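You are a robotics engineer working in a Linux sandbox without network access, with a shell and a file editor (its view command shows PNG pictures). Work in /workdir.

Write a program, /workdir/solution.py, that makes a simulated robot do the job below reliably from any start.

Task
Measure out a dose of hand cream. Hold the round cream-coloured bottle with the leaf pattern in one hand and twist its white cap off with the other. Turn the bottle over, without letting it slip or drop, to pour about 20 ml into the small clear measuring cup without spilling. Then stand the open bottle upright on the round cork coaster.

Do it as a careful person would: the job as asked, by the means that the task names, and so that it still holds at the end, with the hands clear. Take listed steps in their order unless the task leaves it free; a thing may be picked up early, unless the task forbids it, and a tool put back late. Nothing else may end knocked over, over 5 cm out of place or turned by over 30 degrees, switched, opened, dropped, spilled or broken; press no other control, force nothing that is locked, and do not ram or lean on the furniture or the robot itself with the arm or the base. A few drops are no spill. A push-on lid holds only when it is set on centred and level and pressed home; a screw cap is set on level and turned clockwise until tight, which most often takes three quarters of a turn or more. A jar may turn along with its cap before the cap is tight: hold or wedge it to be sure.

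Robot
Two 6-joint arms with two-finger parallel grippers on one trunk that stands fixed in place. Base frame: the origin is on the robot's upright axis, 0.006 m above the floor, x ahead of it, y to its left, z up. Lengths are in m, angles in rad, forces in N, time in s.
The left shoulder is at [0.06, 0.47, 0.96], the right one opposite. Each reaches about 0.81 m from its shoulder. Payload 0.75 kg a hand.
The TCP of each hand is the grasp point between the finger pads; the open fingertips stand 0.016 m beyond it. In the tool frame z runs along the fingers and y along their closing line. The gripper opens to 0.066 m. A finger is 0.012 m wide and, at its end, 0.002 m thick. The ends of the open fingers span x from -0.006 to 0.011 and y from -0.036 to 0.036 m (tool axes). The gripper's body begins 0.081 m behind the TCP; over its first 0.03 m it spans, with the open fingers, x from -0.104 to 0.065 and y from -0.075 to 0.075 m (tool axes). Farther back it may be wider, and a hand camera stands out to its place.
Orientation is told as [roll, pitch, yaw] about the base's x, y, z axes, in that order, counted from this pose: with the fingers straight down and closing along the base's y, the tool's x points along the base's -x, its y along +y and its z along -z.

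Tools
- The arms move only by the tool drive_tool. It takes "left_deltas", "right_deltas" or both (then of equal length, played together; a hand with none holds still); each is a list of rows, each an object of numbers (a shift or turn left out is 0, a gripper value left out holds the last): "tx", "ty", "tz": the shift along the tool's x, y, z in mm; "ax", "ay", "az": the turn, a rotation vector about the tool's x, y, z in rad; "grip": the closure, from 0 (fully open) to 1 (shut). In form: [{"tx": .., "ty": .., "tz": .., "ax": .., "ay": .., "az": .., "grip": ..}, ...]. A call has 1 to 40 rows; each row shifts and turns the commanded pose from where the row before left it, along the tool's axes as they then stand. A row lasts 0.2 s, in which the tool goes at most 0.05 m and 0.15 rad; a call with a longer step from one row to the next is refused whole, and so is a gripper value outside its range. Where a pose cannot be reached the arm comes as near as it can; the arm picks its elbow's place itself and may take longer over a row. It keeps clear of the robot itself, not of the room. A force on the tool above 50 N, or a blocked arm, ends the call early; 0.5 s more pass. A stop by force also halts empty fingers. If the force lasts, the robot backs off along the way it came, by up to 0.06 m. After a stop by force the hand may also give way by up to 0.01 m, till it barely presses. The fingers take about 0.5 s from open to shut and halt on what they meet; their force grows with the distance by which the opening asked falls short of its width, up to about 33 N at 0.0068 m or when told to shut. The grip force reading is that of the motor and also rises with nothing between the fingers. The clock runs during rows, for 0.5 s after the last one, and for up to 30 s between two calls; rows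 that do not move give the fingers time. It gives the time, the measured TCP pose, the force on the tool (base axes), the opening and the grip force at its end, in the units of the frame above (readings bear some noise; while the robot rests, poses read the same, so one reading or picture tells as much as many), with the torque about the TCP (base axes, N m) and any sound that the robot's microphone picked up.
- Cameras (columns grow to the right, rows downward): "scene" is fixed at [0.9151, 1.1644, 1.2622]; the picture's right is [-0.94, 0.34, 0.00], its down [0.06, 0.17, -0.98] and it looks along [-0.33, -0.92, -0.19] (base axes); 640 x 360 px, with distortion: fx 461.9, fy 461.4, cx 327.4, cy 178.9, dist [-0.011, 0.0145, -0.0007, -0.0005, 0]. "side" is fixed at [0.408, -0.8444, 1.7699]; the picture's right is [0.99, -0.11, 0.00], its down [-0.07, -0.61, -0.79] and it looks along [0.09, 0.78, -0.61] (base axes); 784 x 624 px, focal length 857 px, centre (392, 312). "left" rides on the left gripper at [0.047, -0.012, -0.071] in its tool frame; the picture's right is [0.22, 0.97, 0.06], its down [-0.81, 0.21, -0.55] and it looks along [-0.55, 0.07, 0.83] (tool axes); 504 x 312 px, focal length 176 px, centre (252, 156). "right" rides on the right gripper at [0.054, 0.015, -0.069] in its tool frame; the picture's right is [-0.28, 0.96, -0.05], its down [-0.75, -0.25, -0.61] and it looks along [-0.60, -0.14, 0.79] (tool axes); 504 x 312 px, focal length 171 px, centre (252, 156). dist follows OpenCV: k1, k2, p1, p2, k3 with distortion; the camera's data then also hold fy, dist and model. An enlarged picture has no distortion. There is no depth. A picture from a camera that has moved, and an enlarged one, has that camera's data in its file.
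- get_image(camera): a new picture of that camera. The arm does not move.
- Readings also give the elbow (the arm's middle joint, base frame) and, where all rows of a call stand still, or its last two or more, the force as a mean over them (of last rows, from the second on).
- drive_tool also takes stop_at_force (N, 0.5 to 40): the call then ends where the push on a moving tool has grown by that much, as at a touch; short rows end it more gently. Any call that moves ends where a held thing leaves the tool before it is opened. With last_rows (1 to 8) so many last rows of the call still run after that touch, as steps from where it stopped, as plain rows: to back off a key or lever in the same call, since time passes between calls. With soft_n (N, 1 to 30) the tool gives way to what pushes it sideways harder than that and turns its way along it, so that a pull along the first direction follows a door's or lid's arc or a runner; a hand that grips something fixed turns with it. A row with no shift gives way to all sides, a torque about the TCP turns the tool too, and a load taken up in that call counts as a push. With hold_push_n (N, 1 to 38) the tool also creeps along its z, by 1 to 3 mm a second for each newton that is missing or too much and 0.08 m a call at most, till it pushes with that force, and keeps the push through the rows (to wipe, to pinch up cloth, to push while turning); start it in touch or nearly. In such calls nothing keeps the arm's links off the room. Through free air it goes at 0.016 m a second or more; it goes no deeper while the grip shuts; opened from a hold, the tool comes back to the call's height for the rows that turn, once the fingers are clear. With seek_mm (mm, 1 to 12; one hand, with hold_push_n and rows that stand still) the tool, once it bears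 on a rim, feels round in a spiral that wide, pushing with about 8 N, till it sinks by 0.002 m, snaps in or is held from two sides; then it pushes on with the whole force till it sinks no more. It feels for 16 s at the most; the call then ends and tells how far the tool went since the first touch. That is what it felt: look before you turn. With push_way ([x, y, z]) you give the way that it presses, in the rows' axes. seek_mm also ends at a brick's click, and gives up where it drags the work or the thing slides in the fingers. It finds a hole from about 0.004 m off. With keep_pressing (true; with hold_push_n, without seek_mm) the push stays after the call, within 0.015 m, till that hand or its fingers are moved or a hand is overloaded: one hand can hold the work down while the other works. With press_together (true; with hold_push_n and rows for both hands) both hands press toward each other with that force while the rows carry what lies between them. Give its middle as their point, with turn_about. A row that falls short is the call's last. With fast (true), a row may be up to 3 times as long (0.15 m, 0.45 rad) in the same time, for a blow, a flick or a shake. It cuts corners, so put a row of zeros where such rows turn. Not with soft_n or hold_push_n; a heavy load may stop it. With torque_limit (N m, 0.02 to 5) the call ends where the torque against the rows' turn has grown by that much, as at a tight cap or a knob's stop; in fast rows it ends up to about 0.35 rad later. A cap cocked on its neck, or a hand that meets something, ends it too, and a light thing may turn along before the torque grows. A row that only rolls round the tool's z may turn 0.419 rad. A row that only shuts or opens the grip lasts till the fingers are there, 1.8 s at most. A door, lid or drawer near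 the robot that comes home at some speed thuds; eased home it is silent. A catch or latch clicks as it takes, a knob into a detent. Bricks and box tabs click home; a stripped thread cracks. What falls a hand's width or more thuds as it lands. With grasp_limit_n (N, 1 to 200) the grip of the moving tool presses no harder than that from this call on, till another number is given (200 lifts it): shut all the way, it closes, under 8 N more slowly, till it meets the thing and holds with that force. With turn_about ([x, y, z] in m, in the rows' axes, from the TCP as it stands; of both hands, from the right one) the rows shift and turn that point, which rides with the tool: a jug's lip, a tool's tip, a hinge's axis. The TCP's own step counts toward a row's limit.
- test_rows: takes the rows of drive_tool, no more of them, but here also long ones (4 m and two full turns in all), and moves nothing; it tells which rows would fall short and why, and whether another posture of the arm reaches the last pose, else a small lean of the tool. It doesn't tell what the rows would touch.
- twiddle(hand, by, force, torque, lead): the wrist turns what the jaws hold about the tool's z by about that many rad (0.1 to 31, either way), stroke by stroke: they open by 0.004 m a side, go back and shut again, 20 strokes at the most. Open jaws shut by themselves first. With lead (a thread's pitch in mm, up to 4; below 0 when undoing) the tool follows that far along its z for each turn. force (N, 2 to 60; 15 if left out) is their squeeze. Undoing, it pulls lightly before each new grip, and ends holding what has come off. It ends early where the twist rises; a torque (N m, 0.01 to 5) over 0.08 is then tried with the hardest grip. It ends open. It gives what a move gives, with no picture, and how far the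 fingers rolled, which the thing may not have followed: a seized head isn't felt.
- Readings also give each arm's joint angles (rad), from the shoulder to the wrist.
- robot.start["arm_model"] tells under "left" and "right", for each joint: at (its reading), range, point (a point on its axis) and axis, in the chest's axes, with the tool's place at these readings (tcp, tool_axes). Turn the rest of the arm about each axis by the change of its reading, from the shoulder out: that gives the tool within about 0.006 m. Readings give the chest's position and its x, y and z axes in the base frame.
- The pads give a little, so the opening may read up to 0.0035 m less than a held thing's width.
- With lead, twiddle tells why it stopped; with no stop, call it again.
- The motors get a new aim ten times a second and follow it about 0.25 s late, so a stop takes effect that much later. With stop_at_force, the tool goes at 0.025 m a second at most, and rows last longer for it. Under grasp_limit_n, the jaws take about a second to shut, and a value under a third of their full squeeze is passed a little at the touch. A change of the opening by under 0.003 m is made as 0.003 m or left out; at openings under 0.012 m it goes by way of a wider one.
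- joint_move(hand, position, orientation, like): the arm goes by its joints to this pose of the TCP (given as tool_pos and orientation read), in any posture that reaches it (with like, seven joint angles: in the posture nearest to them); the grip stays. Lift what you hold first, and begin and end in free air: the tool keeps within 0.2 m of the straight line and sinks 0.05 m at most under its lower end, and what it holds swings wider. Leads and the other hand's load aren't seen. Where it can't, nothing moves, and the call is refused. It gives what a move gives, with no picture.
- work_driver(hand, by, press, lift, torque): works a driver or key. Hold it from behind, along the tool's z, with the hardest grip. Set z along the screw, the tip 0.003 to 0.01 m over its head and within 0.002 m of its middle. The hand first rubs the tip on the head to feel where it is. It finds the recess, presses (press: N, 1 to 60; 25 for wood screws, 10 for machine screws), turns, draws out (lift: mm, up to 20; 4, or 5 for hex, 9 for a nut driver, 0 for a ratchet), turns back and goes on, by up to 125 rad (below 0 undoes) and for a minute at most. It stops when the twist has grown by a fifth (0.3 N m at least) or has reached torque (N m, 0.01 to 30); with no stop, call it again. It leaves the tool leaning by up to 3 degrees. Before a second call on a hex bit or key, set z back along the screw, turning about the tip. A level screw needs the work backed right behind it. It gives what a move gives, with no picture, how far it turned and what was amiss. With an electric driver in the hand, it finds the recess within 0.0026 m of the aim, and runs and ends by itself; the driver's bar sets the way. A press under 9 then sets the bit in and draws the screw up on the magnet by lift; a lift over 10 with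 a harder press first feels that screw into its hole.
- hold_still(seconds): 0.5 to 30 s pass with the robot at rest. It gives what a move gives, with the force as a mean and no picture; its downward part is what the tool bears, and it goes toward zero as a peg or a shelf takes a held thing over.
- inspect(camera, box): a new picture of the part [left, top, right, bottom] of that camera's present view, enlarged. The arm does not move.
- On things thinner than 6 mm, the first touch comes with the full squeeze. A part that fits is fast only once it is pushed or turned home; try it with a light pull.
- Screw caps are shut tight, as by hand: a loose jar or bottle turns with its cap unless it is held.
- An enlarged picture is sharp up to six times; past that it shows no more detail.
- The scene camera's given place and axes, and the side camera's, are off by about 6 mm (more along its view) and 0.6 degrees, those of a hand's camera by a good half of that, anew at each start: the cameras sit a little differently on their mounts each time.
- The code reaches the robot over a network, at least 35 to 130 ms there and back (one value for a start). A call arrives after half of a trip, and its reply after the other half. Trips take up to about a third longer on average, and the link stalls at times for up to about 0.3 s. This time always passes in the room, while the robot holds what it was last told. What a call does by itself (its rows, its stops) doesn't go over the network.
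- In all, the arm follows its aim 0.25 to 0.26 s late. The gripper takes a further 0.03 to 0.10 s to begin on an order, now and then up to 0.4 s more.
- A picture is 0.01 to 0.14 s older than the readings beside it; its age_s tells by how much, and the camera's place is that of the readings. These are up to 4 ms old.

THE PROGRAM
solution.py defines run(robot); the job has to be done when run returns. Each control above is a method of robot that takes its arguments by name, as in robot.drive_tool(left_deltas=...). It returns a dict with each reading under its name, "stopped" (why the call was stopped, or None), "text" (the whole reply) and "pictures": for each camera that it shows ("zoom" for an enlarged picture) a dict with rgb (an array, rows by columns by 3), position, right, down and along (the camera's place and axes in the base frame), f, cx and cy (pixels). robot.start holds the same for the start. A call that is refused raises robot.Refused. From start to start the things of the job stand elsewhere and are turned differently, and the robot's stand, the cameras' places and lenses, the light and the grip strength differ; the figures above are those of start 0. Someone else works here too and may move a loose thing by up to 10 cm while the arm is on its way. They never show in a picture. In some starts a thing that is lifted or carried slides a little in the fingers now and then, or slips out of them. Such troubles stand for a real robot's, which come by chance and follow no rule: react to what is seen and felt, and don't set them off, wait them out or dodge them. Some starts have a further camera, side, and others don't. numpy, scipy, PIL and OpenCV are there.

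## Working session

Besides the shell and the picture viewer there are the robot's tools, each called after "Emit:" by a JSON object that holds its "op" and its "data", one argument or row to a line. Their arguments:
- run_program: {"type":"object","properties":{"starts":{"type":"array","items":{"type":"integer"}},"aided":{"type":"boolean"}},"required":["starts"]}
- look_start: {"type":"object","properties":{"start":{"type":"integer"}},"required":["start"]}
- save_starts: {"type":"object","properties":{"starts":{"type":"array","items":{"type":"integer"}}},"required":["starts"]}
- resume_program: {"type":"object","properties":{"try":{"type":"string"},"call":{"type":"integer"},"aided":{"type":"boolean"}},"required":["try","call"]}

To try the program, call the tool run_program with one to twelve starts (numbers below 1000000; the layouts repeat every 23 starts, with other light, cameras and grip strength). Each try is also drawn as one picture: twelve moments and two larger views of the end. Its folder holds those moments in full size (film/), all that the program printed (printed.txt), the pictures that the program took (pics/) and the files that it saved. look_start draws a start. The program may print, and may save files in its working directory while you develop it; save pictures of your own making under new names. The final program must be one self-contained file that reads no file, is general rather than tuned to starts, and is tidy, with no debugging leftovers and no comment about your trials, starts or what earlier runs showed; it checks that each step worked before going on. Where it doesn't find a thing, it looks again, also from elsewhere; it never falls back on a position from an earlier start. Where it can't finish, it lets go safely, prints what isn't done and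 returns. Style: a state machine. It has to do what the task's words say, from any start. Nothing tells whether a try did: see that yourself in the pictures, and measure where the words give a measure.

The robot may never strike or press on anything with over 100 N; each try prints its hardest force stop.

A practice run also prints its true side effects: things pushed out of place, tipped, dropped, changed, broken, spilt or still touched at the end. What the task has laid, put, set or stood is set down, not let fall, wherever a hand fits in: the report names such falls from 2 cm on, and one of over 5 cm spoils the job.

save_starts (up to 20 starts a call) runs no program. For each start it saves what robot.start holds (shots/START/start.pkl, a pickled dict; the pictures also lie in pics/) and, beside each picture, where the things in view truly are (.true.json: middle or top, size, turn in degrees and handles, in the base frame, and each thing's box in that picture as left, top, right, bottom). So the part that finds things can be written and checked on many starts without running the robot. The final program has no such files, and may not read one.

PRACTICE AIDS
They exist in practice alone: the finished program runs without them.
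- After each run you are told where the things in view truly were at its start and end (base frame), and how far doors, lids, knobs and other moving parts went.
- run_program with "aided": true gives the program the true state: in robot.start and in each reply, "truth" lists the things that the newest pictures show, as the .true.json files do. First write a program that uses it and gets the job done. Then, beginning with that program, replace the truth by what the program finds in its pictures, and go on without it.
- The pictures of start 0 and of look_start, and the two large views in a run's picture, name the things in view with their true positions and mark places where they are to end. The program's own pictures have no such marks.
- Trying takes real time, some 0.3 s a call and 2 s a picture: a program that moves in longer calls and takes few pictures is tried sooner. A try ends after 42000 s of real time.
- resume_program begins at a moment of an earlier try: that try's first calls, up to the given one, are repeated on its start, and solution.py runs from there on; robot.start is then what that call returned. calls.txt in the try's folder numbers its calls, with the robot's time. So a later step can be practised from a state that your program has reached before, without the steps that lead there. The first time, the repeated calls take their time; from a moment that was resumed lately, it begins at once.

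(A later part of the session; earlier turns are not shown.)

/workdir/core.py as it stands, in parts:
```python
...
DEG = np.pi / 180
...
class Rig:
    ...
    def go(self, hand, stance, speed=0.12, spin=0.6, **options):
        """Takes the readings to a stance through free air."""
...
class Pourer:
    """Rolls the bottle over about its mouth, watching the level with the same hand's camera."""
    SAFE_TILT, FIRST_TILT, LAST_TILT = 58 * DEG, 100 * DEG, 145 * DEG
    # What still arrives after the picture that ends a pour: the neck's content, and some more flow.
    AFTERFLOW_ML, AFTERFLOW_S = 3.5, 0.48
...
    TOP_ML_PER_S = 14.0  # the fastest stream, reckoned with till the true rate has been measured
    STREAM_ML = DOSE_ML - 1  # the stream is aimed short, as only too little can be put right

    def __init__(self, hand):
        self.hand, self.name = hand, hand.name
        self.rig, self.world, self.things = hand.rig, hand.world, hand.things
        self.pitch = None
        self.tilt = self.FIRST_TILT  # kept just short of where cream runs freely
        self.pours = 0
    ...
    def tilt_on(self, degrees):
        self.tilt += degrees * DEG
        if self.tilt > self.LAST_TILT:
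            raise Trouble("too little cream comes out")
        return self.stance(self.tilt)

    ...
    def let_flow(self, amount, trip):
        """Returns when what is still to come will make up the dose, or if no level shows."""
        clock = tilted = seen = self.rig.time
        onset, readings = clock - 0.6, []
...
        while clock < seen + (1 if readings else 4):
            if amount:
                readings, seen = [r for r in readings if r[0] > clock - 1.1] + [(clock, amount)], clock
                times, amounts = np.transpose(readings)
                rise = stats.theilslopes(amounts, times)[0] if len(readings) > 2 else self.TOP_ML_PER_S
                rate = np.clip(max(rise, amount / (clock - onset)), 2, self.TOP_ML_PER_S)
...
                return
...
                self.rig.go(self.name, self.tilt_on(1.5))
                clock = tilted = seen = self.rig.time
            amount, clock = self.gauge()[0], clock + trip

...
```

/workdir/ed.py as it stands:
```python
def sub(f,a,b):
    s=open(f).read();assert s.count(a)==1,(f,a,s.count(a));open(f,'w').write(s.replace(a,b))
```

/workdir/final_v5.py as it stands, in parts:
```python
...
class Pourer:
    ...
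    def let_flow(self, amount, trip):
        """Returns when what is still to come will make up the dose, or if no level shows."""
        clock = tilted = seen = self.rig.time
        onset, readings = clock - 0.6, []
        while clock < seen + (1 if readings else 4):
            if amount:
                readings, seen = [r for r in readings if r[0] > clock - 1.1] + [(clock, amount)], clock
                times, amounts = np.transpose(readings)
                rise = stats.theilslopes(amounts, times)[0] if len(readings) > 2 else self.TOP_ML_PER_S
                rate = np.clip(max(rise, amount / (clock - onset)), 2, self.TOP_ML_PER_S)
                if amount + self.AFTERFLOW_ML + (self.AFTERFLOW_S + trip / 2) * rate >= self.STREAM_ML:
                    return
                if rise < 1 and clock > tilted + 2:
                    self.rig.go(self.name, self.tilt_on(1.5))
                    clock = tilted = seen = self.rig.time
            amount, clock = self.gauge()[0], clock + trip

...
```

View /workdir/v/a.png

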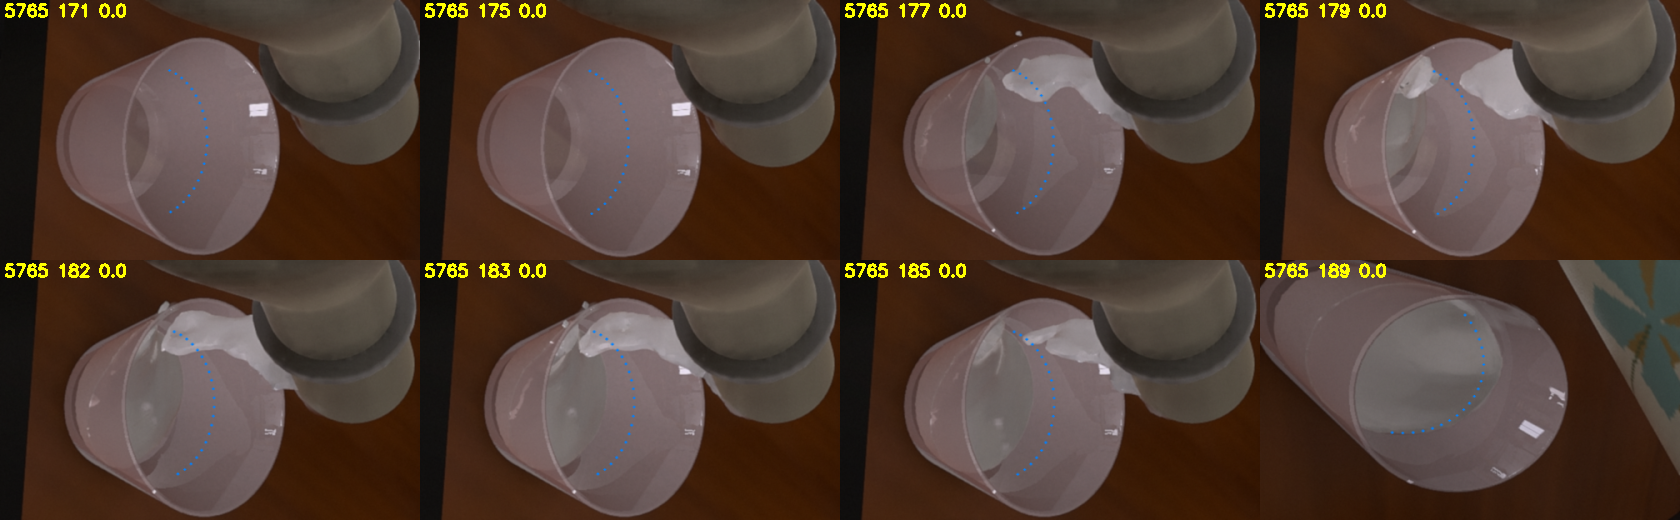

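```bash
cd /workdir && python - <<'E'
from ed import sub
f='src/j_pour.py'
sub(f,"    AFTERFLOW_ML, AFTERFLOW_S = 3.5, 0.48\n","    AFTERFLOW_ML, AFTERFLOW_S = 3.5, 0.48\n    STEEP_TILT, STEEP_ML_PER_RAD = 117 * DEG, 0.9 / DEG  # from a steeper bottle, more runs after\n")
sub(f,"""        onset, readings = clock - 0.6, []
        while clock < seen + (1 if readings else 4):
""","""        onset, readings = clock - 0.6, []
        rise = rate = self.TOP_ML_PER_S
        afterflow = self.AFTERFLOW_ML + self.STEEP_ML_PER_RAD * max(self.tilt - self.STEEP_TILT, 0)
        while clock < seen + (1 if readings else 4):
""")
sub(f,"""                if amount + self.AFTERFLOW_ML + (self.AFTERFLOW_S + trip / 2) * rate >= self.STREAM_ML:
                    return
                if rise < 1 and clock > tilted + 2:
                    self.rig.go(self.name, self.tilt_on(1.5))
                    clock = tilted = seen = self.rig.time
""","""            if amount + afterflow + (self.AFTERFLOW_S + trip / 2) * rate >= self.STREAM_ML:
                return
            if amount and rise < 1 and clock > tilted + 2:
                self.rig.go(self.name, self.tilt_on(1.5))
                clock = tilted = seen = self.rig.time
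""")
E
cat src/[a-k]_*.py > core.py; cp core.py solution.py; cp core.py final_v6.py; diff final_v5.py final_v6.py; awk 'length>110' solution.py | wc -l; python -c "import solution"; grep -n -A24 "def let_flow" solution.py
```

```text
1342a1343
>     STEEP_TILT, STEEP_ML_PER_RAD = 117 * DEG, 0.9 / DEG  # from a steeper bottle, more runs after
1477a1479,1480
>         rise = rate = self.TOP_ML_PER_S
>         afterflow = self.AFTERFLOW_ML + self.STEEP_ML_PER_RAD * max(self.tilt - self.STEEP_TILT, 0)
1484,1488c1487,1491
<                 if amount + self.AFTERFLOW_ML + (self.AFTERFLOW_S + trip / 2) * rate >= self.STREAM_ML:
<                     return
<                 if rise < 1 and clock > tilted + 2:
<                     self.rig.go(self.name, self.tilt_on(1.5))
<                     clock = tilted = seen = self.rig.time
---
>             if amount + afterflow + (self.AFTERFLOW_S + trip / 2) * rate >= self.STREAM_ML:
>                 return
>             if amount and rise < 1 and clock > tilted + 2:
>                 self.rig.go(self.name, self.tilt_on(1.5))
>                 clock = tilted = seen = self.rig.time
0
1475:    def let_flow(self, amount, trip):
1476-        """Returns when what is still to come will make up the dose, or if no level shows."""
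1477-        clock = tilted = seen = self.rig.time
1478-        onset, readings = clock - 0.6, []
1479-        rise = rate = self.TOP_ML_PER_S
1480-        afterflow = self.AFTERFLOW_ML + self.STEEP_ML_PER_RAD * max(self.tilt - self.STEEP_TILT, 0)
1481-        while clock < seen + (1 if readings else 4):
1482-            if amount:
1483-                readings, seen = [r for r in readings if r[0] > clock - 1.1] + [(clock, amount)], clock
1484-                times, amounts = np.transpose(readings)
1485-                rise = stats.theilslopes(amounts, times)[0] if len(readings) > 2 else self.TOP_ML_PER_S
1486-                rate = np.clip(max(rise, amount / (clock - onset)), 2, self.TOP_ML_PER_S)
1487-            if amount + afterflow + (self.AFTERFLOW_S + trip / 2) * rate >= self.STREAM_ML:
1488-                return
1489-            if amount and rise < 1 and clock > tilted + 2:
1490-                self.rig.go(self.name, self.tilt_on(1.5))
1491-                clock = tilted = seen = self.rig.time
1492-            amount, clock = self.gauge()[0], clock + trip
1493-
1494-    def top_up(self, amount):
1495-        """Dips the mouth for a moment, and suits the next dip to what came. Returns the new amount."""
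1496-        self.line_up()
1497-        try:
1498-            self.rig.go(self.name, self.stance(self.FIRST_TILT - 4 * DEG), spin=0.7)
1499-            self.gauge()
```

```bash
cd /workdir && python - <<'E'
from ed import sub
f='src/j_pour.py'
sub(f,"""        onset, readings = clock - 0.6, []
        rise = rate = self.TOP_ML_PER_S
""","""        onset, readings, rate = clock - 0.6, [], self.TOP_ML_PER_S
""")
E
cat src/[a-k]_*.py > core.py; cp core.py solution.py; cp core.py final_v6.py; python -c "import solution"
```

```text
(no output)
```

Emit:
{"op": "run_program", "data": {
  "starts": [5765,1030,5773,5774,5775,5776,5777,5778]
}}

```text
start 5765: the program ran to its end; ended at 183 s after 192 calls; force stops 0; side effects: none; picture: runs/051_start5765/film.png
truly, at the start (base frame, m): hand cream bottle middle [0.48, -0.175, 0.955], turned -162.0 degrees; measuring cup middle [0.649, -0.356, 0.899], turned -24.0 degrees; cork coaster middle [0.604, 0.063, 0.873], turned -104.0 degrees; lid middle [0.48, -0.175, 1.034], turned -162.0 degrees; lantern switch middle [0.554, 0.567, 0.906], turned to -7.0 degrees (shut -7.0, open 7.0); rechargeable lantern middle [0.601, 0.552, 0.986], turned -108.0 degrees
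truly, at the end (base frame, m): hand cream bottle middle [0.603, 0.066, 0.96], turned -152.0 degrees; measuring cup middle [0.649, -0.356, 0.899], turned -24.0 degrees; cork coaster middle [0.605, 0.064, 0.873], turned -104.0 degrees; lid middle [0.461, 0.159, 0.879], turned 34.0 degrees
truly, parts that move: lantern switch turns from -7 (shut) to 7 (open) degrees: -7 at the start, -7 to -7 on the way, -7 at the end; third sideboard drawer slides from 0 (shut) to 288 (open) mm: 0 at the start, 0 to 0 on the way, 0 at the end; second sideboard drawer slides from 0 (shut) to 288 (open) mm: 0 at the start, 0 to 0 on the way, 0 at the end; first sideboard drawer slides from 0 (shut) to 288 (open) mm: 0 at the start, 0 to 0 on the way, 0 at the end; radio volume knob turns from 0 (shut) to 270 (open) degrees: 0 at the start, 0 to 0 on the way, 0 at the end; radio tuning knob turns from 0 (shut) to 270 (open) degrees: 0 at the start, 0 to 0 on the way, 0 at the end
The cup holds 18.8 ml.

start 1030: the program ran to its end; ended at 201 s after 198 calls; force stops 0; side effects: none; picture: runs/051_start1030/film.png
truly, at the start (base frame, m): hand cream bottle middle [0.5, 0.299, 0.973], turned 134.0 degrees; measuring cup middle [0.722, 0.143, 0.916], turned 85.0 degrees; cork coaster middle [0.681, 0.333, 0.891], turned -63.0 degrees; lid middle [0.5, 0.299, 1.052], turned 134.0 degrees; ceiling fan dial middle [0.305, -0.725, 1.259], turned to -0.0 degrees (shut 0.0, open 120.0); table lamp switch middle [0.571, -0.445, 0.981], slid to -0.0 (shut 0.0, open 0.002); table lamp middle [0.65, -0.418, 1.099], turned -72.0 degrees
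truly, at the end (base frame, m): hand cream bottle middle [0.682, 0.334, 0.978], turned 143.0 degrees; measuring cup middle [0.722, 0.143, 0.916], turned 85.0 degrees; cork coaster middle [0.683, 0.333, 0.891], turned -63.0 degrees; lid middle [0.468, -0.152, 0.897], turned -105.0 degrees; table lamp switch middle [0.571, -0.445, 0.981], slid to -0.0 (shut 0.0, open 0.002)
truly, parts that move: ceiling fan dial turns from 0 (shut) to 120 (open) degrees: -0 at the start, -0 to -0 on the way, -0 at the end; table lamp switch slides from 0 (shut) to 2 (open) mm: -0 at the start, -0 to -0 on the way, -0 at the end; radio volume knob turns from 0 (shut) to 270 (open) degrees: 0 at the start, 0 to 0 on the way, 0 at the end; second sideboard drawer slides from 0 (shut) to 288 (open) mm: 0 at the start, 0 to 0 on the way, 0 at the end; third sideboard drawer slides from 0 (shut) to 288 (open) mm: 0 at the start, 0 to 0 on the way, 0 at the end; radio tuning knob turns from 0 (shut) to 270 (open) degrees: 0 at the start, 0 to 0 on the way, 0 at the end; fourth sideboard drawer slides from 0 (shut) to 288 (open) mm: -0 at the start, -0 to -0 on the way, -0 at the end
The cup holds 18.5 ml.

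start 5773: the program ran to its end; ended at 201 s after 189 calls; force stops 0; side effects: none; picture: runs/051_start5773/film.png
truly, at the start (base frame, m): hand cream bottle middle [0.597, -0.02, 0.958], turned -32.0 degrees; measuring cup middle [0.708, -0.122, 0.902], turned 44.0 degrees; cork coaster middle [0.662, 0.238, 0.877], turned -142.0 degrees; lid middle [0.597, -0.02, 1.038], turned -32.0 degrees
truly, at the end (base frame, m): hand cream bottle middle [0.662, 0.237, 0.963], turned 6.0 degrees; measuring cup middle [0.708, -0.122, 0.902], turned 44.0 degrees; cork coaster middle [0.663, 0.238, 0.877], turned -142.0 degrees
truly, parts that move: third sideboard drawer slides from 0 (shut) to 288 (open) mm: 0 at the start, 0 to 0 on the way, 0 at the end; second sideboard drawer slides from 0 (shut) to 288 (open) mm: 0 at the start, 0 to 0 on the way, 0 at the end; first sideboard drawer slides from 0 (shut) to 288 (open) mm: 0 at the start, 0 to 0 on the way, 0 at the end; radio volume knob turns from 0 (shut) to 270 (open) degrees: 0 at the start, 0 to 0 on the way, 0 at the end
The cup holds 19.3 ml.

start 5774: the program ran to its end; ended at 203 s after 193 calls; force stops 0; side effects: none; picture: runs/051_start5774/film.png
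truly, at the start (base frame, m): hand cream bottle middle [0.473, -0.033, 0.962], turned -23.0 degrees; measuring cup middle [0.62, -0.16, 0.906], turned 147.0 degrees; cork coaster middle [0.703, 0.116, 0.88], turned 76.0 degrees; lid middle [0.473, -0.033, 1.041], turned -23.0 degrees
truly, at the end (base frame, m): hand cream bottle middle [0.705, 0.115, 0.967], turned -12.0 degrees; measuring cup middle [0.62, -0.16, 0.906], turned 147.0 degrees; cork coaster middle [0.705, 0.116, 0.88], turned 76.0 degrees; lid middle [0.447, 0.157, 0.886], turned 161.0 degrees; rechargeable lantern middle [0.443, 0.626, 0.993], turned -34.0 degrees; lantern switch middle [0.415, 0.585, 0.913], turned to -7.0 degrees (shut -7.0, open 7.0)
truly, parts that move: second sideboard drawer slides from 0 (shut) to 288 (open) mm: 0 at the start, 0 to 0 on the way, 0 at the end; third sideboard drawer slides from 0 (shut) to 288 (open) mm: 0 at the start, 0 to 0 on the way, 0 at the end; first sideboard drawer slides from 0 (shut) to 288 (open) mm: 0 at the start, 0 to 0 on the way, 0 at the end; lantern switch turns from -7 (shut) to 7 (open) degrees: -7 at the start, -7 to -7 on the way, -7 at the end; radio volume knob turns from 0 (shut) to 270 (open) degrees: 0 at the start, 0 to 0 on the way, 0 at the end
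The cup holds 19.9 ml.

start 5775: the program ran to its end; ended at 199 s after 189 calls; force stops 0; side effects: none; picture: runs/051_start5775/film.png
truly, at the start (base frame, m): hand cream bottle middle [0.463, -0.482, 0.963], turned 91.0 degrees; measuring cup middle [0.756, -0.508, 0.906], turned 55.0 degrees; cork coaster middle [0.558, -0.392, 0.881], turned -101.0 degrees; lid middle [0.463, -0.482, 1.042], turned 91.0 degrees; rechargeable lantern middle [0.484, 0.249, 0.994], turned -40.0 degrees; lantern switch middle [0.452, 0.211, 0.914], turned to -7.0 degrees (shut -7.0, open 7.0)
truly, at the end (base frame, m): hand cream bottle middle [0.56, -0.391, 0.967], turned 100.0 degrees; measuring cup middle [0.756, -0.508, 0.906], turned 55.0 degrees; cork coaster middle [0.559, -0.392, 0.881], turned -101.0 degrees; rechargeable lantern middle [0.484, 0.249, 0.994], turned -40.0 degrees; lantern switch middle [0.452, 0.211, 0.914], turned to -7.0 degrees (shut -7.0, open 7.0)
truly, parts that move: lantern switch turns from -7 (shut) to 7 (open) degrees: -7 at the start, -7 to -7 on the way, -7 at the end; second sideboard drawer slides from 0 (shut) to 288 (open) mm: 0 at the start, 0 to 0 on the way, 0 at the end; third sideboard drawer slides from 0 (shut) to 288 (open) mm: 0 at the start, 0 to 0 on the way, 0 at the end; first sideboard drawer slides from 0 (shut) to 288 (open) mm: 0 at the start, 0 to 0 on the way, 0 at the end
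The cup holds 20.7 ml.

start 5776: the program ran to its end; ended at 199 s after 196 calls; force stops 0; side effects: none; picture: runs/051_start5776/film.png
truly, at the start (base frame, m): hand cream bottle middle [0.527, 0.127, 0.97], turned 58.0 degrees; measuring cup middle [0.628, -0.15, 0.913], turned -161.0 degrees; cork coaster middle [0.742, 0.139, 0.888], turned -1.0 degrees; lid middle [0.527, 0.127, 1.049], turned 58.0 degrees
truly, at the end (base frame, m): hand cream bottle middle [0.742, 0.136, 0.974], turned 66.0 degrees; measuring cup middle [0.628, -0.15, 0.913], turned -161.0 degrees; cork coaster middle [0.744, 0.138, 0.888], turned -1.0 degrees; lid middle [0.437, 0.166, 0.894], turned -124.0 degrees
truly, parts that move: second sideboard drawer slides from 0 (shut) to 288 (open) mm: 0 at the start, 0 to 0 on the way, 0 at the end; third sideboard drawer slides from 0 (shut) to 288 (open) mm: 0 at the start, 0 to 0 on the way, 0 at the end; first sideboard drawer slides from 0 (shut) to 288 (open) mm: 0 at the start, 0 to 0 on the way, 0 at the end
The cup holds 20.2 ml.

start 5777: the program ran to its end; ended at 193 s after 204 calls; force stops 0; side effects: none; picture: runs/051_start5777/film.png
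truly, at the start (base frame, m): hand cream bottle middle [0.589, -0.041, 0.963], turned -74.0 degrees; measuring cup middle [0.602, -0.164, 0.907], turned -97.0 degrees; cork coaster middle [0.665, 0.179, 0.881], turned 38.0 degrees; lid middle [0.589, -0.041, 1.042], turned -74.0 degrees
truly, at the end (base frame, m): hand cream bottle middle [0.666, 0.179, 0.968], turned -41.0 degrees; measuring cup middle [0.602, -0.164, 0.907], turned -97.0 degrees; cork coaster middle [0.665, 0.179, 0.881], turned 38.0 degrees; rechargeable lantern middle [0.478, 0.581, 0.994], turned -127.0 degrees; lid middle [0.449, 0.156, 0.887], turned 115.0 degrees
truly, parts that move: second sideboard drawer slides from 0 (shut) to 288 (open) mm: 0 at the start, 0 to 0 on the way, 0 at the end; third sideboard drawer slides from 0 (shut) to 288 (open) mm: 0 at the start, 0 to 0 on the way, 0 at the end; first sideboard drawer slides from 0 (shut) to 288 (open) mm: 0 at the start, 0 to 0 on the way, 0 at the end; lantern switch turns from -7 (shut) to 7 (open) degrees: -7 at the start, -7 to -7 on the way, -7 at the end
The cup holds 20.1 ml.

start 5778: the program ran to its end; ended at 172 s after 201 calls; force stops 0; side effects: none; picture: runs/051_start5778/film.png
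truly, at the start (base frame, m): hand cream bottle middle [0.625, -0.26, 0.963], turned 53.0 degrees; measuring cup middle [0.757, -0.367, 0.907], turned -131.0 degrees; cork coaster middle [0.602, -0.125, 0.881], turned 111.0 degrees; rechargeable lantern middle [0.522, 0.377, 0.994], turned -100.0 degrees; lantern switch middle [0.474, 0.386, 0.914], turned to -7.0 degrees (shut -7.0, open 7.0); lid middle [0.625, -0.26, 1.042], turned 53.0 degrees
truly, at the end (base frame, m): hand cream bottle middle [0.603, -0.124, 0.968], turned 65.0 degrees; measuring cup middle [0.757, -0.367, 0.907], turned -131.0 degrees; cork coaster middle [0.603, -0.124, 0.881], turned 111.0 degrees; rechargeable lantern middle [0.522, 0.377, 0.994], turned -100.0 degrees; lid middle [0.444, 0.157, 0.887], turned -85.0 degrees; lantern switch middle [0.474, 0.386, 0.914], turned to -7.0 degrees (shut -7.0, open 7.0)
truly, parts that move: lantern switch turns from -7 (shut) to 7 (open) degrees: -7 at the start, -7 to -7 on the way, -7 at the end; second sideboard drawer slides from 0 (shut) to 288 (open) mm: 0 at the start, 0 to 0 on the way, 0 at the end; third sideboard drawer slides from 0 (shut) to 288 (open) mm: 0 at the start, 0 to 0 on the way, 0 at the end; first sideboard drawer slides from 0 (shut) to 288 (open) mm: 0 at the start, 0 to 0 on the way, 0 at the end; radio volume knob turns from 0 (shut) to 270 (open) degrees: 0 at the start, 0 to 0 on the way, 0 at the end
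The cup holds 19.1 ml.
```

Emit:
{"op": "run_program", "data": {
  "starts": [5779,5780,5781,5782,5783,5784,5785,5786]
}}

```text
start 5779: the program ran to its end; ended at 178 s after 173 calls; force stops 0; side effects: none; picture: runs/052_start5779/film.png
truly, at the start (base frame, m): hand cream bottle middle [0.687, 0.153, 0.96], turned 66.0 degrees; measuring cup middle [0.526, 0.136, 0.904], turned 0.0 degrees; cork coaster middle [0.679, 0.286, 0.879], turned -49.0 degrees; table lamp switch middle [0.647, -0.527, 0.969], slid to -0.0 (shut 0.0, open 0.002); lid middle [0.687, 0.153, 1.04], turned 66.0 degrees
truly, at the end (base frame, m): hand cream bottle middle [0.68, 0.286, 0.965], turned 76.0 degrees; measuring cup middle [0.526, 0.136, 0.904], turned 0.0 degrees; cork coaster middle [0.68, 0.286, 0.879], turned -50.0 degrees; lid middle [0.459, -0.163, 0.884], turned -169.0 degrees
truly, parts that move: table lamp switch slides from 0 (shut) to 2 (open) mm: -0 at the start, -0 to -0 on the way, -0 at the end; second sideboard drawer slides from 0 (shut) to 288 (open) mm: 0 at the start, 0 to 0 on the way, 0 at the end; third sideboard drawer slides from 0 (shut) to 288 (open) mm: 0 at the start, 0 to 0 on the way, 0 at the end; radio volume knob turns from 0 (shut) to 270 (open) degrees: 0 at the start, 0 to 0 on the way, 0 at the end; radio tuning knob turns from 0 (shut) to 270 (open) degrees: 0 at the start, 0 to 0 on the way, 0 at the end; fourth sideboard drawer slides from 0 (shut) to 288 (open) mm: -0 at the start, -0 to -0 on the way, -0 at the end
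The cup holds 19.2 ml.

start 5780: the program ran to its end; ended at 184 s after 182 calls; force stops 0; side effects: none; picture: runs/052_start5780/film.png
truly, at the start (base frame, m): hand cream bottle middle [0.434, -0.044, 0.96], turned 22.0 degrees; measuring cup middle [0.741, -0.198, 0.903], turned 148.0 degrees; cork coaster middle [0.545, 0.021, 0.878], turned 15.0 degrees; lid middle [0.434, -0.044, 1.039], turned 22.0 degrees; rechargeable lantern middle [0.422, 0.556, 0.991], turned -72.0 degrees; lantern switch middle [0.375, 0.541, 0.911], turned to -7.0 degrees (shut -7.0, open 7.0); lantern dock middle [0.598, 0.501, 0.886], turned -84.0 degrees
truly, at the end (base frame, m): hand cream bottle middle [0.546, 0.023, 0.964], turned 19.0 degrees; measuring cup middle [0.741, -0.198, 0.903], turned 148.0 degrees; cork coaster middle [0.545, 0.021, 0.878], turned 15.0 degrees; lid middle [0.434, 0.162, 0.884], turned -159.0 degrees
truly, parts that move: lantern switch turns from -7 (shut) to 7 (open) degrees: -7 at the start, -7 to -7 on the way, -7 at the end; second sideboard drawer slides from 0 (shut) to 288 (open) mm: 0 at the start, 0 to 0 on the way, 0 at the end; third sideboard drawer slides from 0 (shut) to 288 (open) mm: 0 at the start, 0 to 0 on the way, 0 at the end; first sideboard drawer slides from 0 (shut) to 288 (open) mm: 0 at the start, 0 to 0 on the way, 0 at the end; radio volume knob turns from 0 (shut) to 270 (open) degrees: 0 at the start, 0 to 0 on the way, 0 at the end; radio tuning knob turns from 0 (shut) to 270 (open) degrees: 0 at the start, 0 to 0 on the way, 0 at the end
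The cup holds 21.3 ml.

start 5781: the program ran to its end; ended at 212 s after 194 calls; force stops 0; side effects: none; picture: runs/052_start5781/film.png
truly, at the start (base frame, m): hand cream bottle middle [0.616, 0.055, 0.958], turned -168.0 degrees; measuring cup middle [0.593, -0.271, 0.902], turned 9.0 degrees; cork coaster middle [0.577, 0.204, 0.877], turned 0.0 degrees; lid middle [0.616, 0.055, 1.038], turned -168.0 degrees
truly, at the end (base frame, m): hand cream bottle middle [0.578, 0.202, 0.963], turned -155.0 degrees; measuring cup middle [0.593, -0.271, 0.902], turned 9.0 degrees; cork coaster middle [0.577, 0.204, 0.876], turned 0.0 degrees; lid middle [0.442, 0.158, 0.882], turned 19.0 degrees
truly, parts that move: second sideboard drawer slides from 0 (shut) to 288 (open) mm: 0 at the start, 0 to 0 on the way, 0 at the end; third sideboard drawer slides from 0 (shut) to 288 (open) mm: 0 at the start, 0 to 0 on the way, 0 at the end; first sideboard drawer slides from 0 (shut) to 288 (open) mm: 0 at the start, 0 to 0 on the way, 0 at the end; radio volume knob turns from 0 (shut) to 270 (open) degrees: 0 at the start, 0 to 0 on the way, 0 at the end; radio tuning knob turns from 0 (shut) to 270 (open) degrees: 0 at the start, 0 to 0 on the way, 0 at the end; lantern switch turns from -7 (shut) to 7 (open) degrees: -7 at the start, -7 to -7 on the way, -7 at the end
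The cup holds 19.1 ml.

start 5782: the program ran to its end; ended at 179 s after 184 calls; force stops 0; side effects: none; picture: runs/052_start5782/film.png
truly, at the start (base frame, m): hand cream bottle middle [0.488, 0.115, 0.96], turned 118.0 degrees; measuring cup middle [0.572, -0.042, 0.904], turned 96.0 degrees; cork coaster middle [0.685, 0.077, 0.879], turned -97.0 degrees; lid middle [0.488, 0.115, 1.04], turned 118.0 degrees; lantern switch middle [0.478, 0.644, 0.912], turned to -7.0 degrees (shut -7.0, open 7.0); rechargeable lantern middle [0.518, 0.615, 0.991], turned -126.0 degrees
truly, at the end (base frame, m): hand cream bottle middle [0.694, 0.079, 0.965], turned 126.0 degrees; measuring cup middle [0.572, -0.042, 0.904], turned 96.0 degrees; cork coaster middle [0.686, 0.075, 0.879], turned -97.0 degrees; lid middle [0.495, -0.238, 0.884], turned -114.0 degrees
truly, parts that move: lantern switch turns from -7 (shut) to 7 (open) degrees: -7 at the start, -7 to -7 on the way, -7 at the end; second sideboard drawer slides from 0 (shut) to 288 (open) mm: 0 at the start, 0 to 0 on the way, 0 at the end; third sideboard drawer slides from 0 (shut) to 288 (open) mm: 0 at the start, 0 to 0 on the way, 0 at the end; radio volume knob turns from 0 (shut) to 270 (open) degrees: 0 at the start, 0 to 0 on the way, 0 at the end; radio tuning knob turns from 0 (shut) to 270 (open) degrees: 0 at the start, 0 to 0 on the way, 0 at the end
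The cup holds 19.3 ml.

start 5783: the program ran to its end; ended at 180 s after 213 calls; force stops 0; side effects: none; picture: runs/052_start5783/film.png
truly, at the start (base frame, m): hand cream bottle middle [0.613, -0.099, 0.955], turned 132.0 degrees; measuring cup middle [0.58, -0.368, 0.898], turned -69.0 degrees; cork coaster middle [0.521, 0.116, 0.873], turned 141.0 degrees; rechargeable lantern middle [0.523, 0.533, 0.986], turned -131.0 degrees; lantern switch middle [0.486, 0.565, 0.906], turned to -7.0 degrees (shut -7.0, open 7.0); lid middle [0.613, -0.099, 1.034], turned 132.0 degrees
truly, at the end (base frame, m): hand cream bottle middle [0.52, 0.117, 0.959], turned 151.0 degrees; measuring cup middle [0.58, -0.368, 0.898], turned -69.0 degrees; cork coaster middle [0.521, 0.116, 0.873], turned 141.0 degrees; lid middle [0.46, 0.221, 0.879], turned -24.0 degrees
truly, parts that move: lantern switch turns from -7 (shut) to 7 (open) degrees: -7 at the start, -7 to -7 on the way, -7 at the end; second sideboard drawer slides from 0 (shut) to 288 (open) mm: 0 at the start, 0 to 0 on the way, 0 at the end; third sideboard drawer slides from 0 (shut) to 288 (open) mm: 0 at the start, 0 to 0 on the way, 0 at the end; first sideboard drawer slides from 0 (shut) to 288 (open) mm: 0 at the start, 0 to 0 on the way, 0 at the end; radio volume knob turns from 0 (shut) to 270 (open) degrees: 0 at the start, 0 to 0 on the way, 0 at the end; radio tuning knob turns from 0 (shut) to 270 (open) degrees: 0 at the start, 0 to 0 on the way, 0 at the end
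The cup holds 18.9 ml.

start 5784: the program ran to its end; ended at 223 s after 207 calls; force stops 0; side effects: none; picture: runs/052_start5784/film.png
truly, at the start (base frame, m): hand cream bottle middle [0.636, -0.08, 0.972], turned -66.0 degrees; measuring cup middle [0.501, -0.127, 0.916], turned 151.0 degrees; cork coaster middle [0.701, 0.085, 0.891], turned -8.0 degrees; table lamp switch middle [0.488, -0.827, 0.981], slid to -0.0 (shut 0.0, open 0.002); lid middle [0.636, -0.08, 1.052], turned -66.0 degrees; ceiling fan dial middle [0.127, -1.062, 1.258], turned to 0.0 degrees (shut 0.0, open 120.0); table lamp middle [0.553, -0.879, 1.098], turned -129.0 degrees
truly, at the end (base frame, m): hand cream bottle middle [0.703, 0.084, 0.977], turned -41.0 degrees; measuring cup middle [0.501, -0.127, 0.916], turned 151.0 degrees; cork coaster middle [0.702, 0.084, 0.891], turned -8.0 degrees; lid middle [0.418, -0.321, 0.896], turned 71.0 degrees
truly, parts that move: table lamp switch slides from 0 (shut) to 2 (open) mm: -0 at the start, -0 to -0 on the way, -0 at the end; ceiling fan dial turns from 0 (shut) to 120 (open) degrees: 0 at the start, 0 to 0 on the way, 0 at the end; second sideboard drawer slides from 0 (shut) to 288 (open) mm: 0 at the start, 0 to 0 on the way, 0 at the end; third sideboard drawer slides from 0 (shut) to 288 (open) mm: 0 at the start, 0 to 0 on the way, 0 at the end; radio volume knob turns from 0 (shut) to 270 (open) degrees: 0 at the start, 0 to 0 on the way, 0 at the end; first sideboard drawer slides from 0 (shut) to 288 (open) mm: 0 at the start, 0 to 0 on the way, 0 at the end
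The cup holds 20.0 ml.

start 5785: the program ran to its end; ended at 177 s after 191 calls; force stops 0; side effects: none; picture: runs/052_start5785/film.png
truly, at the start (base frame, m): hand cream bottle middle [0.504, 0.0, 0.966], turned -103.0 degrees; measuring cup middle [0.627, -0.029, 0.91], turned 42.0 degrees; cork coaster middle [0.582, 0.266, 0.884], turned 153.0 degrees; lid middle [0.504, 0.0, 1.045], turned -103.0 degrees
truly, at the end (base frame, m): hand cream bottle middle [0.583, 0.264, 0.971], turned -78.0 degrees; measuring cup middle [0.627, -0.029, 0.91], turned 42.0 degrees; cork coaster middle [0.583, 0.266, 0.884], turned 153.0 degrees; lid middle [0.438, -0.161, 0.89], turned 43.0 degrees
truly, parts that move: second sideboard drawer slides from 0 (shut) to 288 (open) mm: 0 at the start, 0 to 0 on the way, 0 at the end; third sideboard drawer slides from 0 (shut) to 288 (open) mm: 0 at the start, 0 to 0 on the way, 0 at the end; lantern switch turns from -7 (shut) to 7 (open) degrees: -7 at the start, -7 to -7 on the way, -7 at the end; first sideboard drawer slides from 0 (shut) to 288 (open) mm: 0 at the start, 0 to 0 on the way, 0 at the end
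The cup holds 20.2 ml.

start 5786: the program ran to its end; ended at 204 s after 188 calls; force stops 0; side effects: none; picture: runs/052_start5786/film.png
truly, at the start (base frame, m): hand cream bottle middle [0.631, -0.007, 0.966], turned -112.0 degrees; measuring cup middle [0.567, -0.21, 0.909], turned -36.0 degrees; cork coaster middle [0.718, 0.139, 0.884], turned 89.0 degrees; lid middle [0.631, -0.007, 1.045], turned -112.0 degrees
truly, at the end (base frame, m): hand cream bottle middle [0.719, 0.141, 0.97], turned -83.0 degrees; measuring cup middle [0.567, -0.21, 0.909], turned -36.0 degrees; cork coaster middle [0.719, 0.139, 0.884], turned 89.0 degrees; lid middle [0.441, 0.156, 0.89], turned 88.0 degrees
truly, parts that move: second sideboard drawer slides from 0 (shut) to 288 (open) mm: 0 at the start, 0 to 0 on the way, 0 at the end; third sideboard drawer slides from 0 (shut) to 288 (open) mm: 0 at the start, 0 to 0 on the way, 0 at the end; lantern switch turns from -7 (shut) to 7 (open) degrees: -7 at the start, -7 to -7 on the way, -7 at the end; first sideboard drawer slides from 0 (shut) to 288 (open) mm: 0 at the start, 0 to 0 on the way, 0 at the end; radio volume knob turns from 0 (shut) to 270 (open) degrees: 0 at the start, 0 to 0 on the way, 0 at the end
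The cup holds 22.0 ml.
```

View /workdir/runs/052_start5782/film.png

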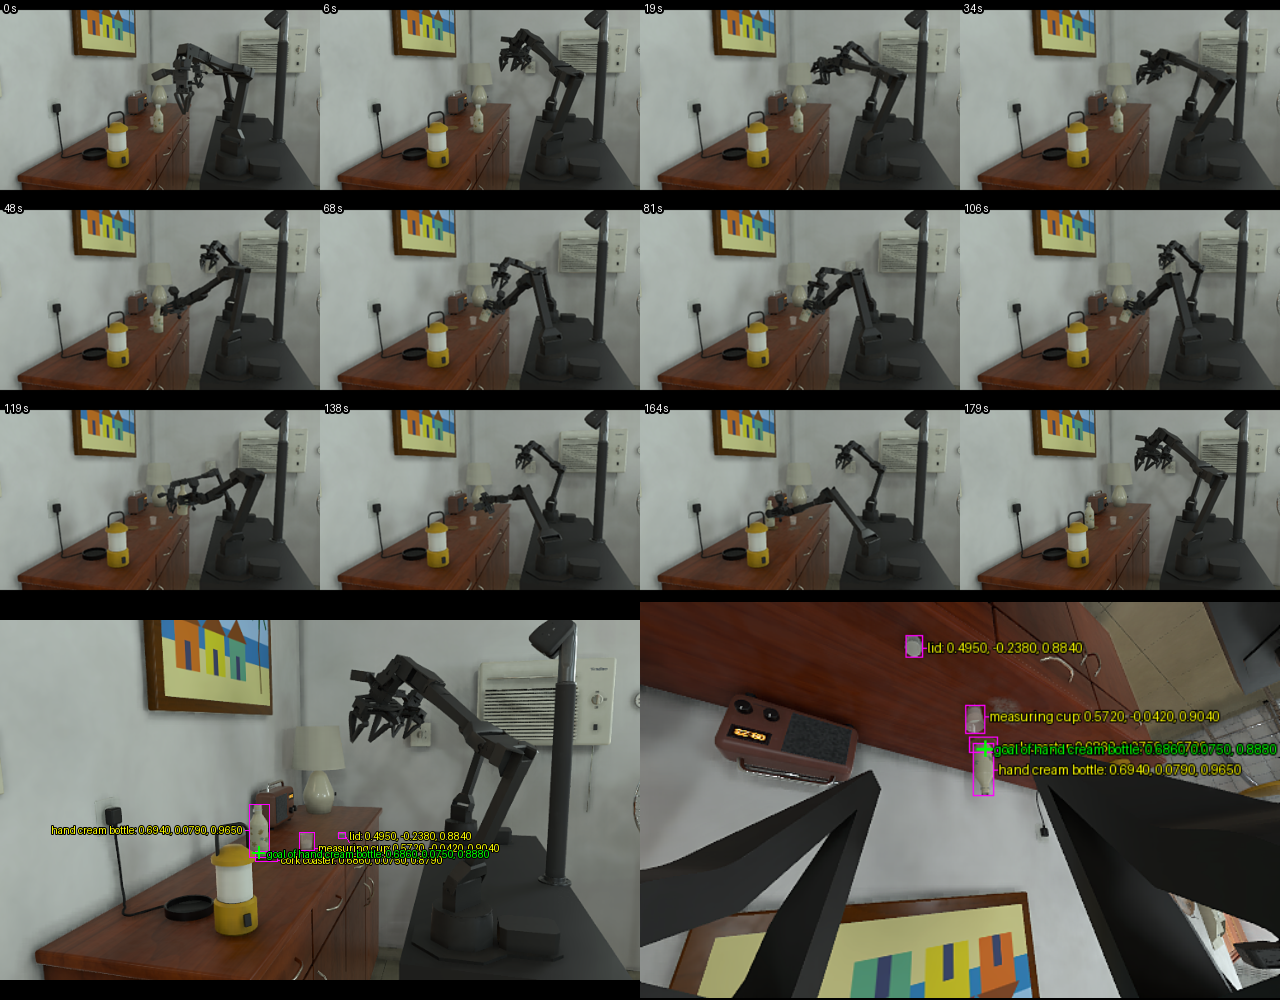

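Emit:
{"op": "run_program", "data": {
  "starts": [5787,5789,5790,5792,5793,5794,5795]
}}

```text
start 5787: the program ran to its end; ended at 212 s after 193 calls; force stops 0; side effects: none; picture: runs/053_start5787/film.png
truly, at the start (base frame, m): hand cream bottle middle [0.444, 0.052, 0.967], turned 113.0 degrees; measuring cup middle [0.569, -0.252, 0.911], turned 91.0 degrees; cork coaster middle [0.674, 0.059, 0.886], turned -161.0 degrees; lid middle [0.444, 0.052, 1.047], turned 113.0 degrees
truly, at the end (base frame, m): hand cream bottle middle [0.676, 0.057, 0.972], turned 126.0 degrees; measuring cup middle [0.569, -0.252, 0.911], turned 91.0 degrees; cork coaster middle [0.674, 0.059, 0.886], turned -161.0 degrees; lid middle [0.462, 0.154, 0.891], turned -71.0 degrees; rechargeable lantern middle [0.493, 0.58, 0.998], turned -53.0 degrees; lantern switch middle [0.454, 0.55, 0.919], turned to -7.0 degrees (shut -7.0, open 7.0)
truly, parts that move: lantern switch turns from -7 (shut) to 7 (open) degrees: -7 at the start, -7 to -7 on the way, -7 at the end; second sideboard drawer slides from 0 (shut) to 288 (open) mm: 0 at the start, 0 to 0 on the way, 0 at the end; third sideboard drawer slides from 0 (shut) to 288 (open) mm: 0 at the start, 0 to 0 on the way, 0 at the end; first sideboard drawer slides from 0 (shut) to 288 (open) mm: 0 at the start, 0 to 0 on the way, 0 at the end; radio volume knob turns from 0 (shut) to 270 (open) degrees: 0 at the start, 0 to 0 on the way, 0 at the end; radio tuning knob turns from 0 (shut) to 270 (open) degrees: 0 at the start, 0 to 0 on the way, 0 at the end
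The cup holds 19.0 ml.

start 5789: the program ran to its end; ended at 171 s after 180 calls; force stops 0; side effects: none; picture: runs/053_start5789/film.png
truly, at the start (base frame, m): hand cream bottle middle [0.623, -0.408, 0.963], turned 111.0 degrees; measuring cup middle [0.711, -0.358, 0.906], turned -1.0 degrees; cork coaster middle [0.581, -0.192, 0.881], turned 109.0 degrees; rechargeable lantern middle [0.449, 0.304, 0.994], turned -37.0 degrees; lantern switch middle [0.42, 0.264, 0.914], turned to -7.0 degrees (shut -7.0, open 7.0); lid middle [0.623, -0.408, 1.042], turned 111.0 degrees
truly, at the end (base frame, m): hand cream bottle middle [0.582, -0.189, 0.967], turned 133.0 degrees; measuring cup middle [0.711, -0.358, 0.906], turned -1.0 degrees; cork coaster middle [0.581, -0.192, 0.881], turned 109.0 degrees; rechargeable lantern middle [0.449, 0.304, 0.994], turned -37.0 degrees; lantern switch middle [0.42, 0.264, 0.914], turned to -7.0 degrees (shut -7.0, open 7.0); lid middle [0.422, 0.14, 0.887], turned -27.0 degrees
truly, parts that move: lantern switch turns from -7 (shut) to 7 (open) degrees: -7 at the start, -7 to -7 on the way, -7 at the end; third sideboard drawer slides from 0 (shut) to 288 (open) mm: 0 at the start, 0 to 0 on the way, 0 at the end; second sideboard drawer slides from 0 (shut) to 288 (open) mm: 0 at the start, 0 to 0 on the way, 0 at the end; first sideboard drawer slides from 0 (shut) to 288 (open) mm: 0 at the start, 0 to 0 on the way, 0 at the end
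The cup holds 18.9 ml.

start 5790: the program ran to its end; ended at 200 s after 228 calls; force stops 0; side effects: none; picture: runs/053_start5790/film.png
truly, at the start (base frame, m): hand cream bottle middle [0.602, -0.06, 0.965], turned 95.0 degrees; measuring cup middle [0.485, -0.261, 0.909], turned -2.0 degrees; cork coaster middle [0.703, 0.121, 0.884], turned -83.0 degrees; lid middle [0.602, -0.06, 1.045], turned 95.0 degrees
truly, at the end (base frame, m): hand cream bottle middle [0.705, 0.121, 0.97], turned 120.0 degrees; measuring cup middle [0.485, -0.261, 0.909], turned -2.0 degrees; cork coaster middle [0.705, 0.121, 0.884], turned -83.0 degrees; lid middle [0.464, 0.151, 0.889], turned -71.0 degrees
truly, parts that move: second sideboard drawer slides from 0 (shut) to 288 (open) mm: 0 at the start, 0 to 0 on the way, 0 at the end; third sideboard drawer slides from 0 (shut) to 288 (open) mm: 0 at the start, 0 to 0 on the way, 0 at the end; first sideboard drawer slides from 0 (shut) to 288 (open) mm: 0 at the start, 0 to 0 on the way, 0 at the end; radio volume knob turns from 0 (shut) to 270 (open) degrees: 0 at the start, 0 to 0 on the way, 0 at the end
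The cup holds 19.9 ml.

start 5792: the program ran to its end; ended at 178 s after 178 calls; force stops 0; side effects: none; picture: runs/053_start5792/film.png
truly, at the start (base frame, m): hand cream bottle middle [0.414, -0.102, 0.956], turned -154.0 degrees; measuring cup middle [0.548, -0.217, 0.9], turned 120.0 degrees; cork coaster middle [0.68, -0.053, 0.874], turned -170.0 degrees; lid middle [0.414, -0.102, 1.035], turned -154.0 degrees; lantern switch middle [0.525, 0.507, 0.907], turned to -7.0 degrees (shut -7.0, open 7.0); rechargeable lantern middle [0.569, 0.528, 0.987], turned -64.0 degrees
truly, at the end (base frame, m): hand cream bottle middle [0.679, -0.05, 0.961], turned -166.0 degrees; measuring cup middle [0.548, -0.217, 0.9], turned 120.0 degrees; cork coaster middle [0.682, -0.052, 0.874], turned -170.0 degrees; lid middle [0.445, 0.16, 0.88], turned 43.0 degrees
truly, parts that move: lantern switch turns from -7 (shut) to 7 (open) degrees: -7 at the start, -7 to -7 on the way, -7 at the end; second sideboard drawer slides from 0 (shut) to 288 (open) mm: 0 at the start, 0 to 0 on the way, 0 at the end; third sideboard drawer slides from 0 (shut) to 288 (open) mm: 0 at the start, 0 to 0 on the way, 0 at the end; first sideboard drawer slides from 0 (shut) to 288 (open) mm: 0 at the start, 0 to 0 on the way, 0 at the end
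The cup holds 20.2 ml.

start 5793: the program ran to its end; ended at 219 s after 216 calls; force stops 0; side effects: none; picture: runs/053_start5793/film.png
truly, at the start (base frame, m): hand cream bottle middle [0.672, -0.086, 0.971], turned -173.0 degrees; measuring cup middle [0.592, -0.113, 0.915], turned -158.0 degrees; cork coaster middle [0.518, 0.102, 0.889], turned 41.0 degrees; lid middle [0.672, -0.086, 1.05], turned -173.0 degrees
truly, at the end (base frame, m): hand cream bottle middle [0.515, 0.104, 0.976], turned -154.0 degrees; measuring cup middle [0.592, -0.113, 0.915], turned -158.0 degrees; cork coaster middle [0.518, 0.103, 0.889], turned 41.0 degrees; lid middle [0.433, 0.187, 0.895], turned 30.0 degrees
truly, parts that move: second sideboard drawer slides from 0 (shut) to 288 (open) mm: 0 at the start, 0 to 0 on the way, 0 at the end; third sideboard drawer slides from 0 (shut) to 288 (open) mm: 0 at the start, 0 to 0 on the way, 0 at the end; first sideboard drawer slides from 0 (shut) to 288 (open) mm: 0 at the start, 0 to 0 on the way, 0 at the end
The cup holds 19.2 ml.

start 5794: the program ran to its end; ended at 241 s after 196 calls; force stops 0; side effects: none; picture: runs/053_start5794/film.png
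truly, at the start (base frame, m): hand cream bottle middle [0.567, 0.003, 0.962], turned -165.0 degrees; measuring cup middle [0.723, -0.168, 0.906], turned -67.0 degrees; cork coaster middle [0.715, 0.163, 0.881], turned 154.0 degrees; lid middle [0.567, 0.003, 1.042], turned -165.0 degrees
truly, at the end (base frame, m): hand cream bottle middle [0.715, 0.161, 0.967], turned -147.0 degrees; measuring cup middle [0.723, -0.168, 0.906], turned -67.0 degrees; cork coaster middle [0.716, 0.163, 0.881], turned 154.0 degrees; rechargeable lantern middle [0.433, 0.626, 0.993], turned -137.0 degrees; lid middle [0.442, 0.166, 0.886], turned 30.0 degrees
truly, parts that move: second sideboard drawer slides from 0 (shut) to 288 (open) mm: 0 at the start, 0 to 0 on the way, 0 at the end; third sideboard drawer slides from 0 (shut) to 288 (open) mm: 0 at the start, 0 to 0 on the way, 0 at the end; first sideboard drawer slides from 0 (shut) to 288 (open) mm: 0 at the start, 0 to 0 on the way, 0 at the end; radio volume knob turns from 0 (shut) to 270 (open) degrees: 0 at the start, 0 to 0 on the way, 0 at the end; radio tuning knob turns from 0 (shut) to 270 (open) degrees: 0 at the start, 0 to 0 on the way, 0 at the end
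The cup holds 20.2 ml.

start 5795: the program ran to its end; ended at 180 s after 175 calls; force stops 0; side effects: none; picture: runs/053_start5795/film.png
truly, at the start (base frame, m): hand cream bottle middle [0.531, -0.057, 0.954], turned 22.0 degrees; measuring cup middle [0.661, -0.096, 0.898], turned 87.0 degrees; cork coaster middle [0.558, 0.061, 0.872], turned 86.0 degrees; lid middle [0.531, -0.057, 1.033], turned 22.0 degrees
truly, at the end (base frame, m): hand cream bottle middle [0.558, 0.062, 0.959], turned 28.0 degrees; measuring cup middle [0.661, -0.096, 0.898], turned 87.0 degrees; cork coaster middle [0.558, 0.061, 0.872], turned 86.0 degrees; rechargeable lantern middle [0.474, 0.461, 0.985], turned -140.0 degrees; lid middle [0.456, 0.159, 0.878], turned -146.0 degrees
truly, parts that move: second sideboard drawer slides from 0 (shut) to 288 (open) mm: 0 at the start, 0 to 0 on the way, 0 at the end; third sideboard drawer slides from 0 (shut) to 288 (open) mm: 0 at the start, 0 to 0 on the way, 0 at the end; first sideboard drawer slides from 0 (shut) to 288 (open) mm: 0 at the start, 0 to 0 on the way, 0 at the end
The cup holds 18.6 ml.
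```

Emit:
{"op": "save_starts", "data": {
  "starts": [5784,5785,5786,5787,5789,5790,5792,5793,5794,5795]
}}

```text
shots/5784: start.pkl, pics/000_scene.true.json, pics/000_right.true.json, pics/000_left.true.json, pics/000_side.true.json
shots/5785: start.pkl, pics/000_scene.true.json, pics/000_right.true.json, pics/000_left.true.json, pics/000_side.true.json
shots/5786: start.pkl, pics/000_scene.true.json, pics/000_right.true.json, pics/000_left.true.json, pics/000_side.true.json
shots/5787: start.pkl, pics/000_scene.true.json, pics/000_right.true.json, pics/000_left.true.json, pics/000_side.true.json
shots/5789: start.pkl, pics/000_scene.true.json, pics/000_right.true.json, pics/000_left.true.json, pics/000_side.true.json
shots/5790: start.pkl, pics/000_scene.true.json, pics/000_right.true.json, pics/000_left.true.json, pics/000_side.true.json
shots/5792: start.pkl, pics/000_scene.true.json, pics/000_right.true.json, pics/000_left.true.json, pics/000_side.true.json
shots/5793: start.pkl, pics/000_scene.true.json, pics/000_right.true.json, pics/000_left.true.json, pics/000_side.true.json
shots/5794: start.pkl, pics/000_scene.true.json, pics/000_right.true.json, pics/000_left.true.json, pics/000_side.true.json
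shots/5795: start.pkl, pics/000_scene.true.json, pics/000_right.true.json, pics/000_left.true.json, pics/000_side.true.json
```

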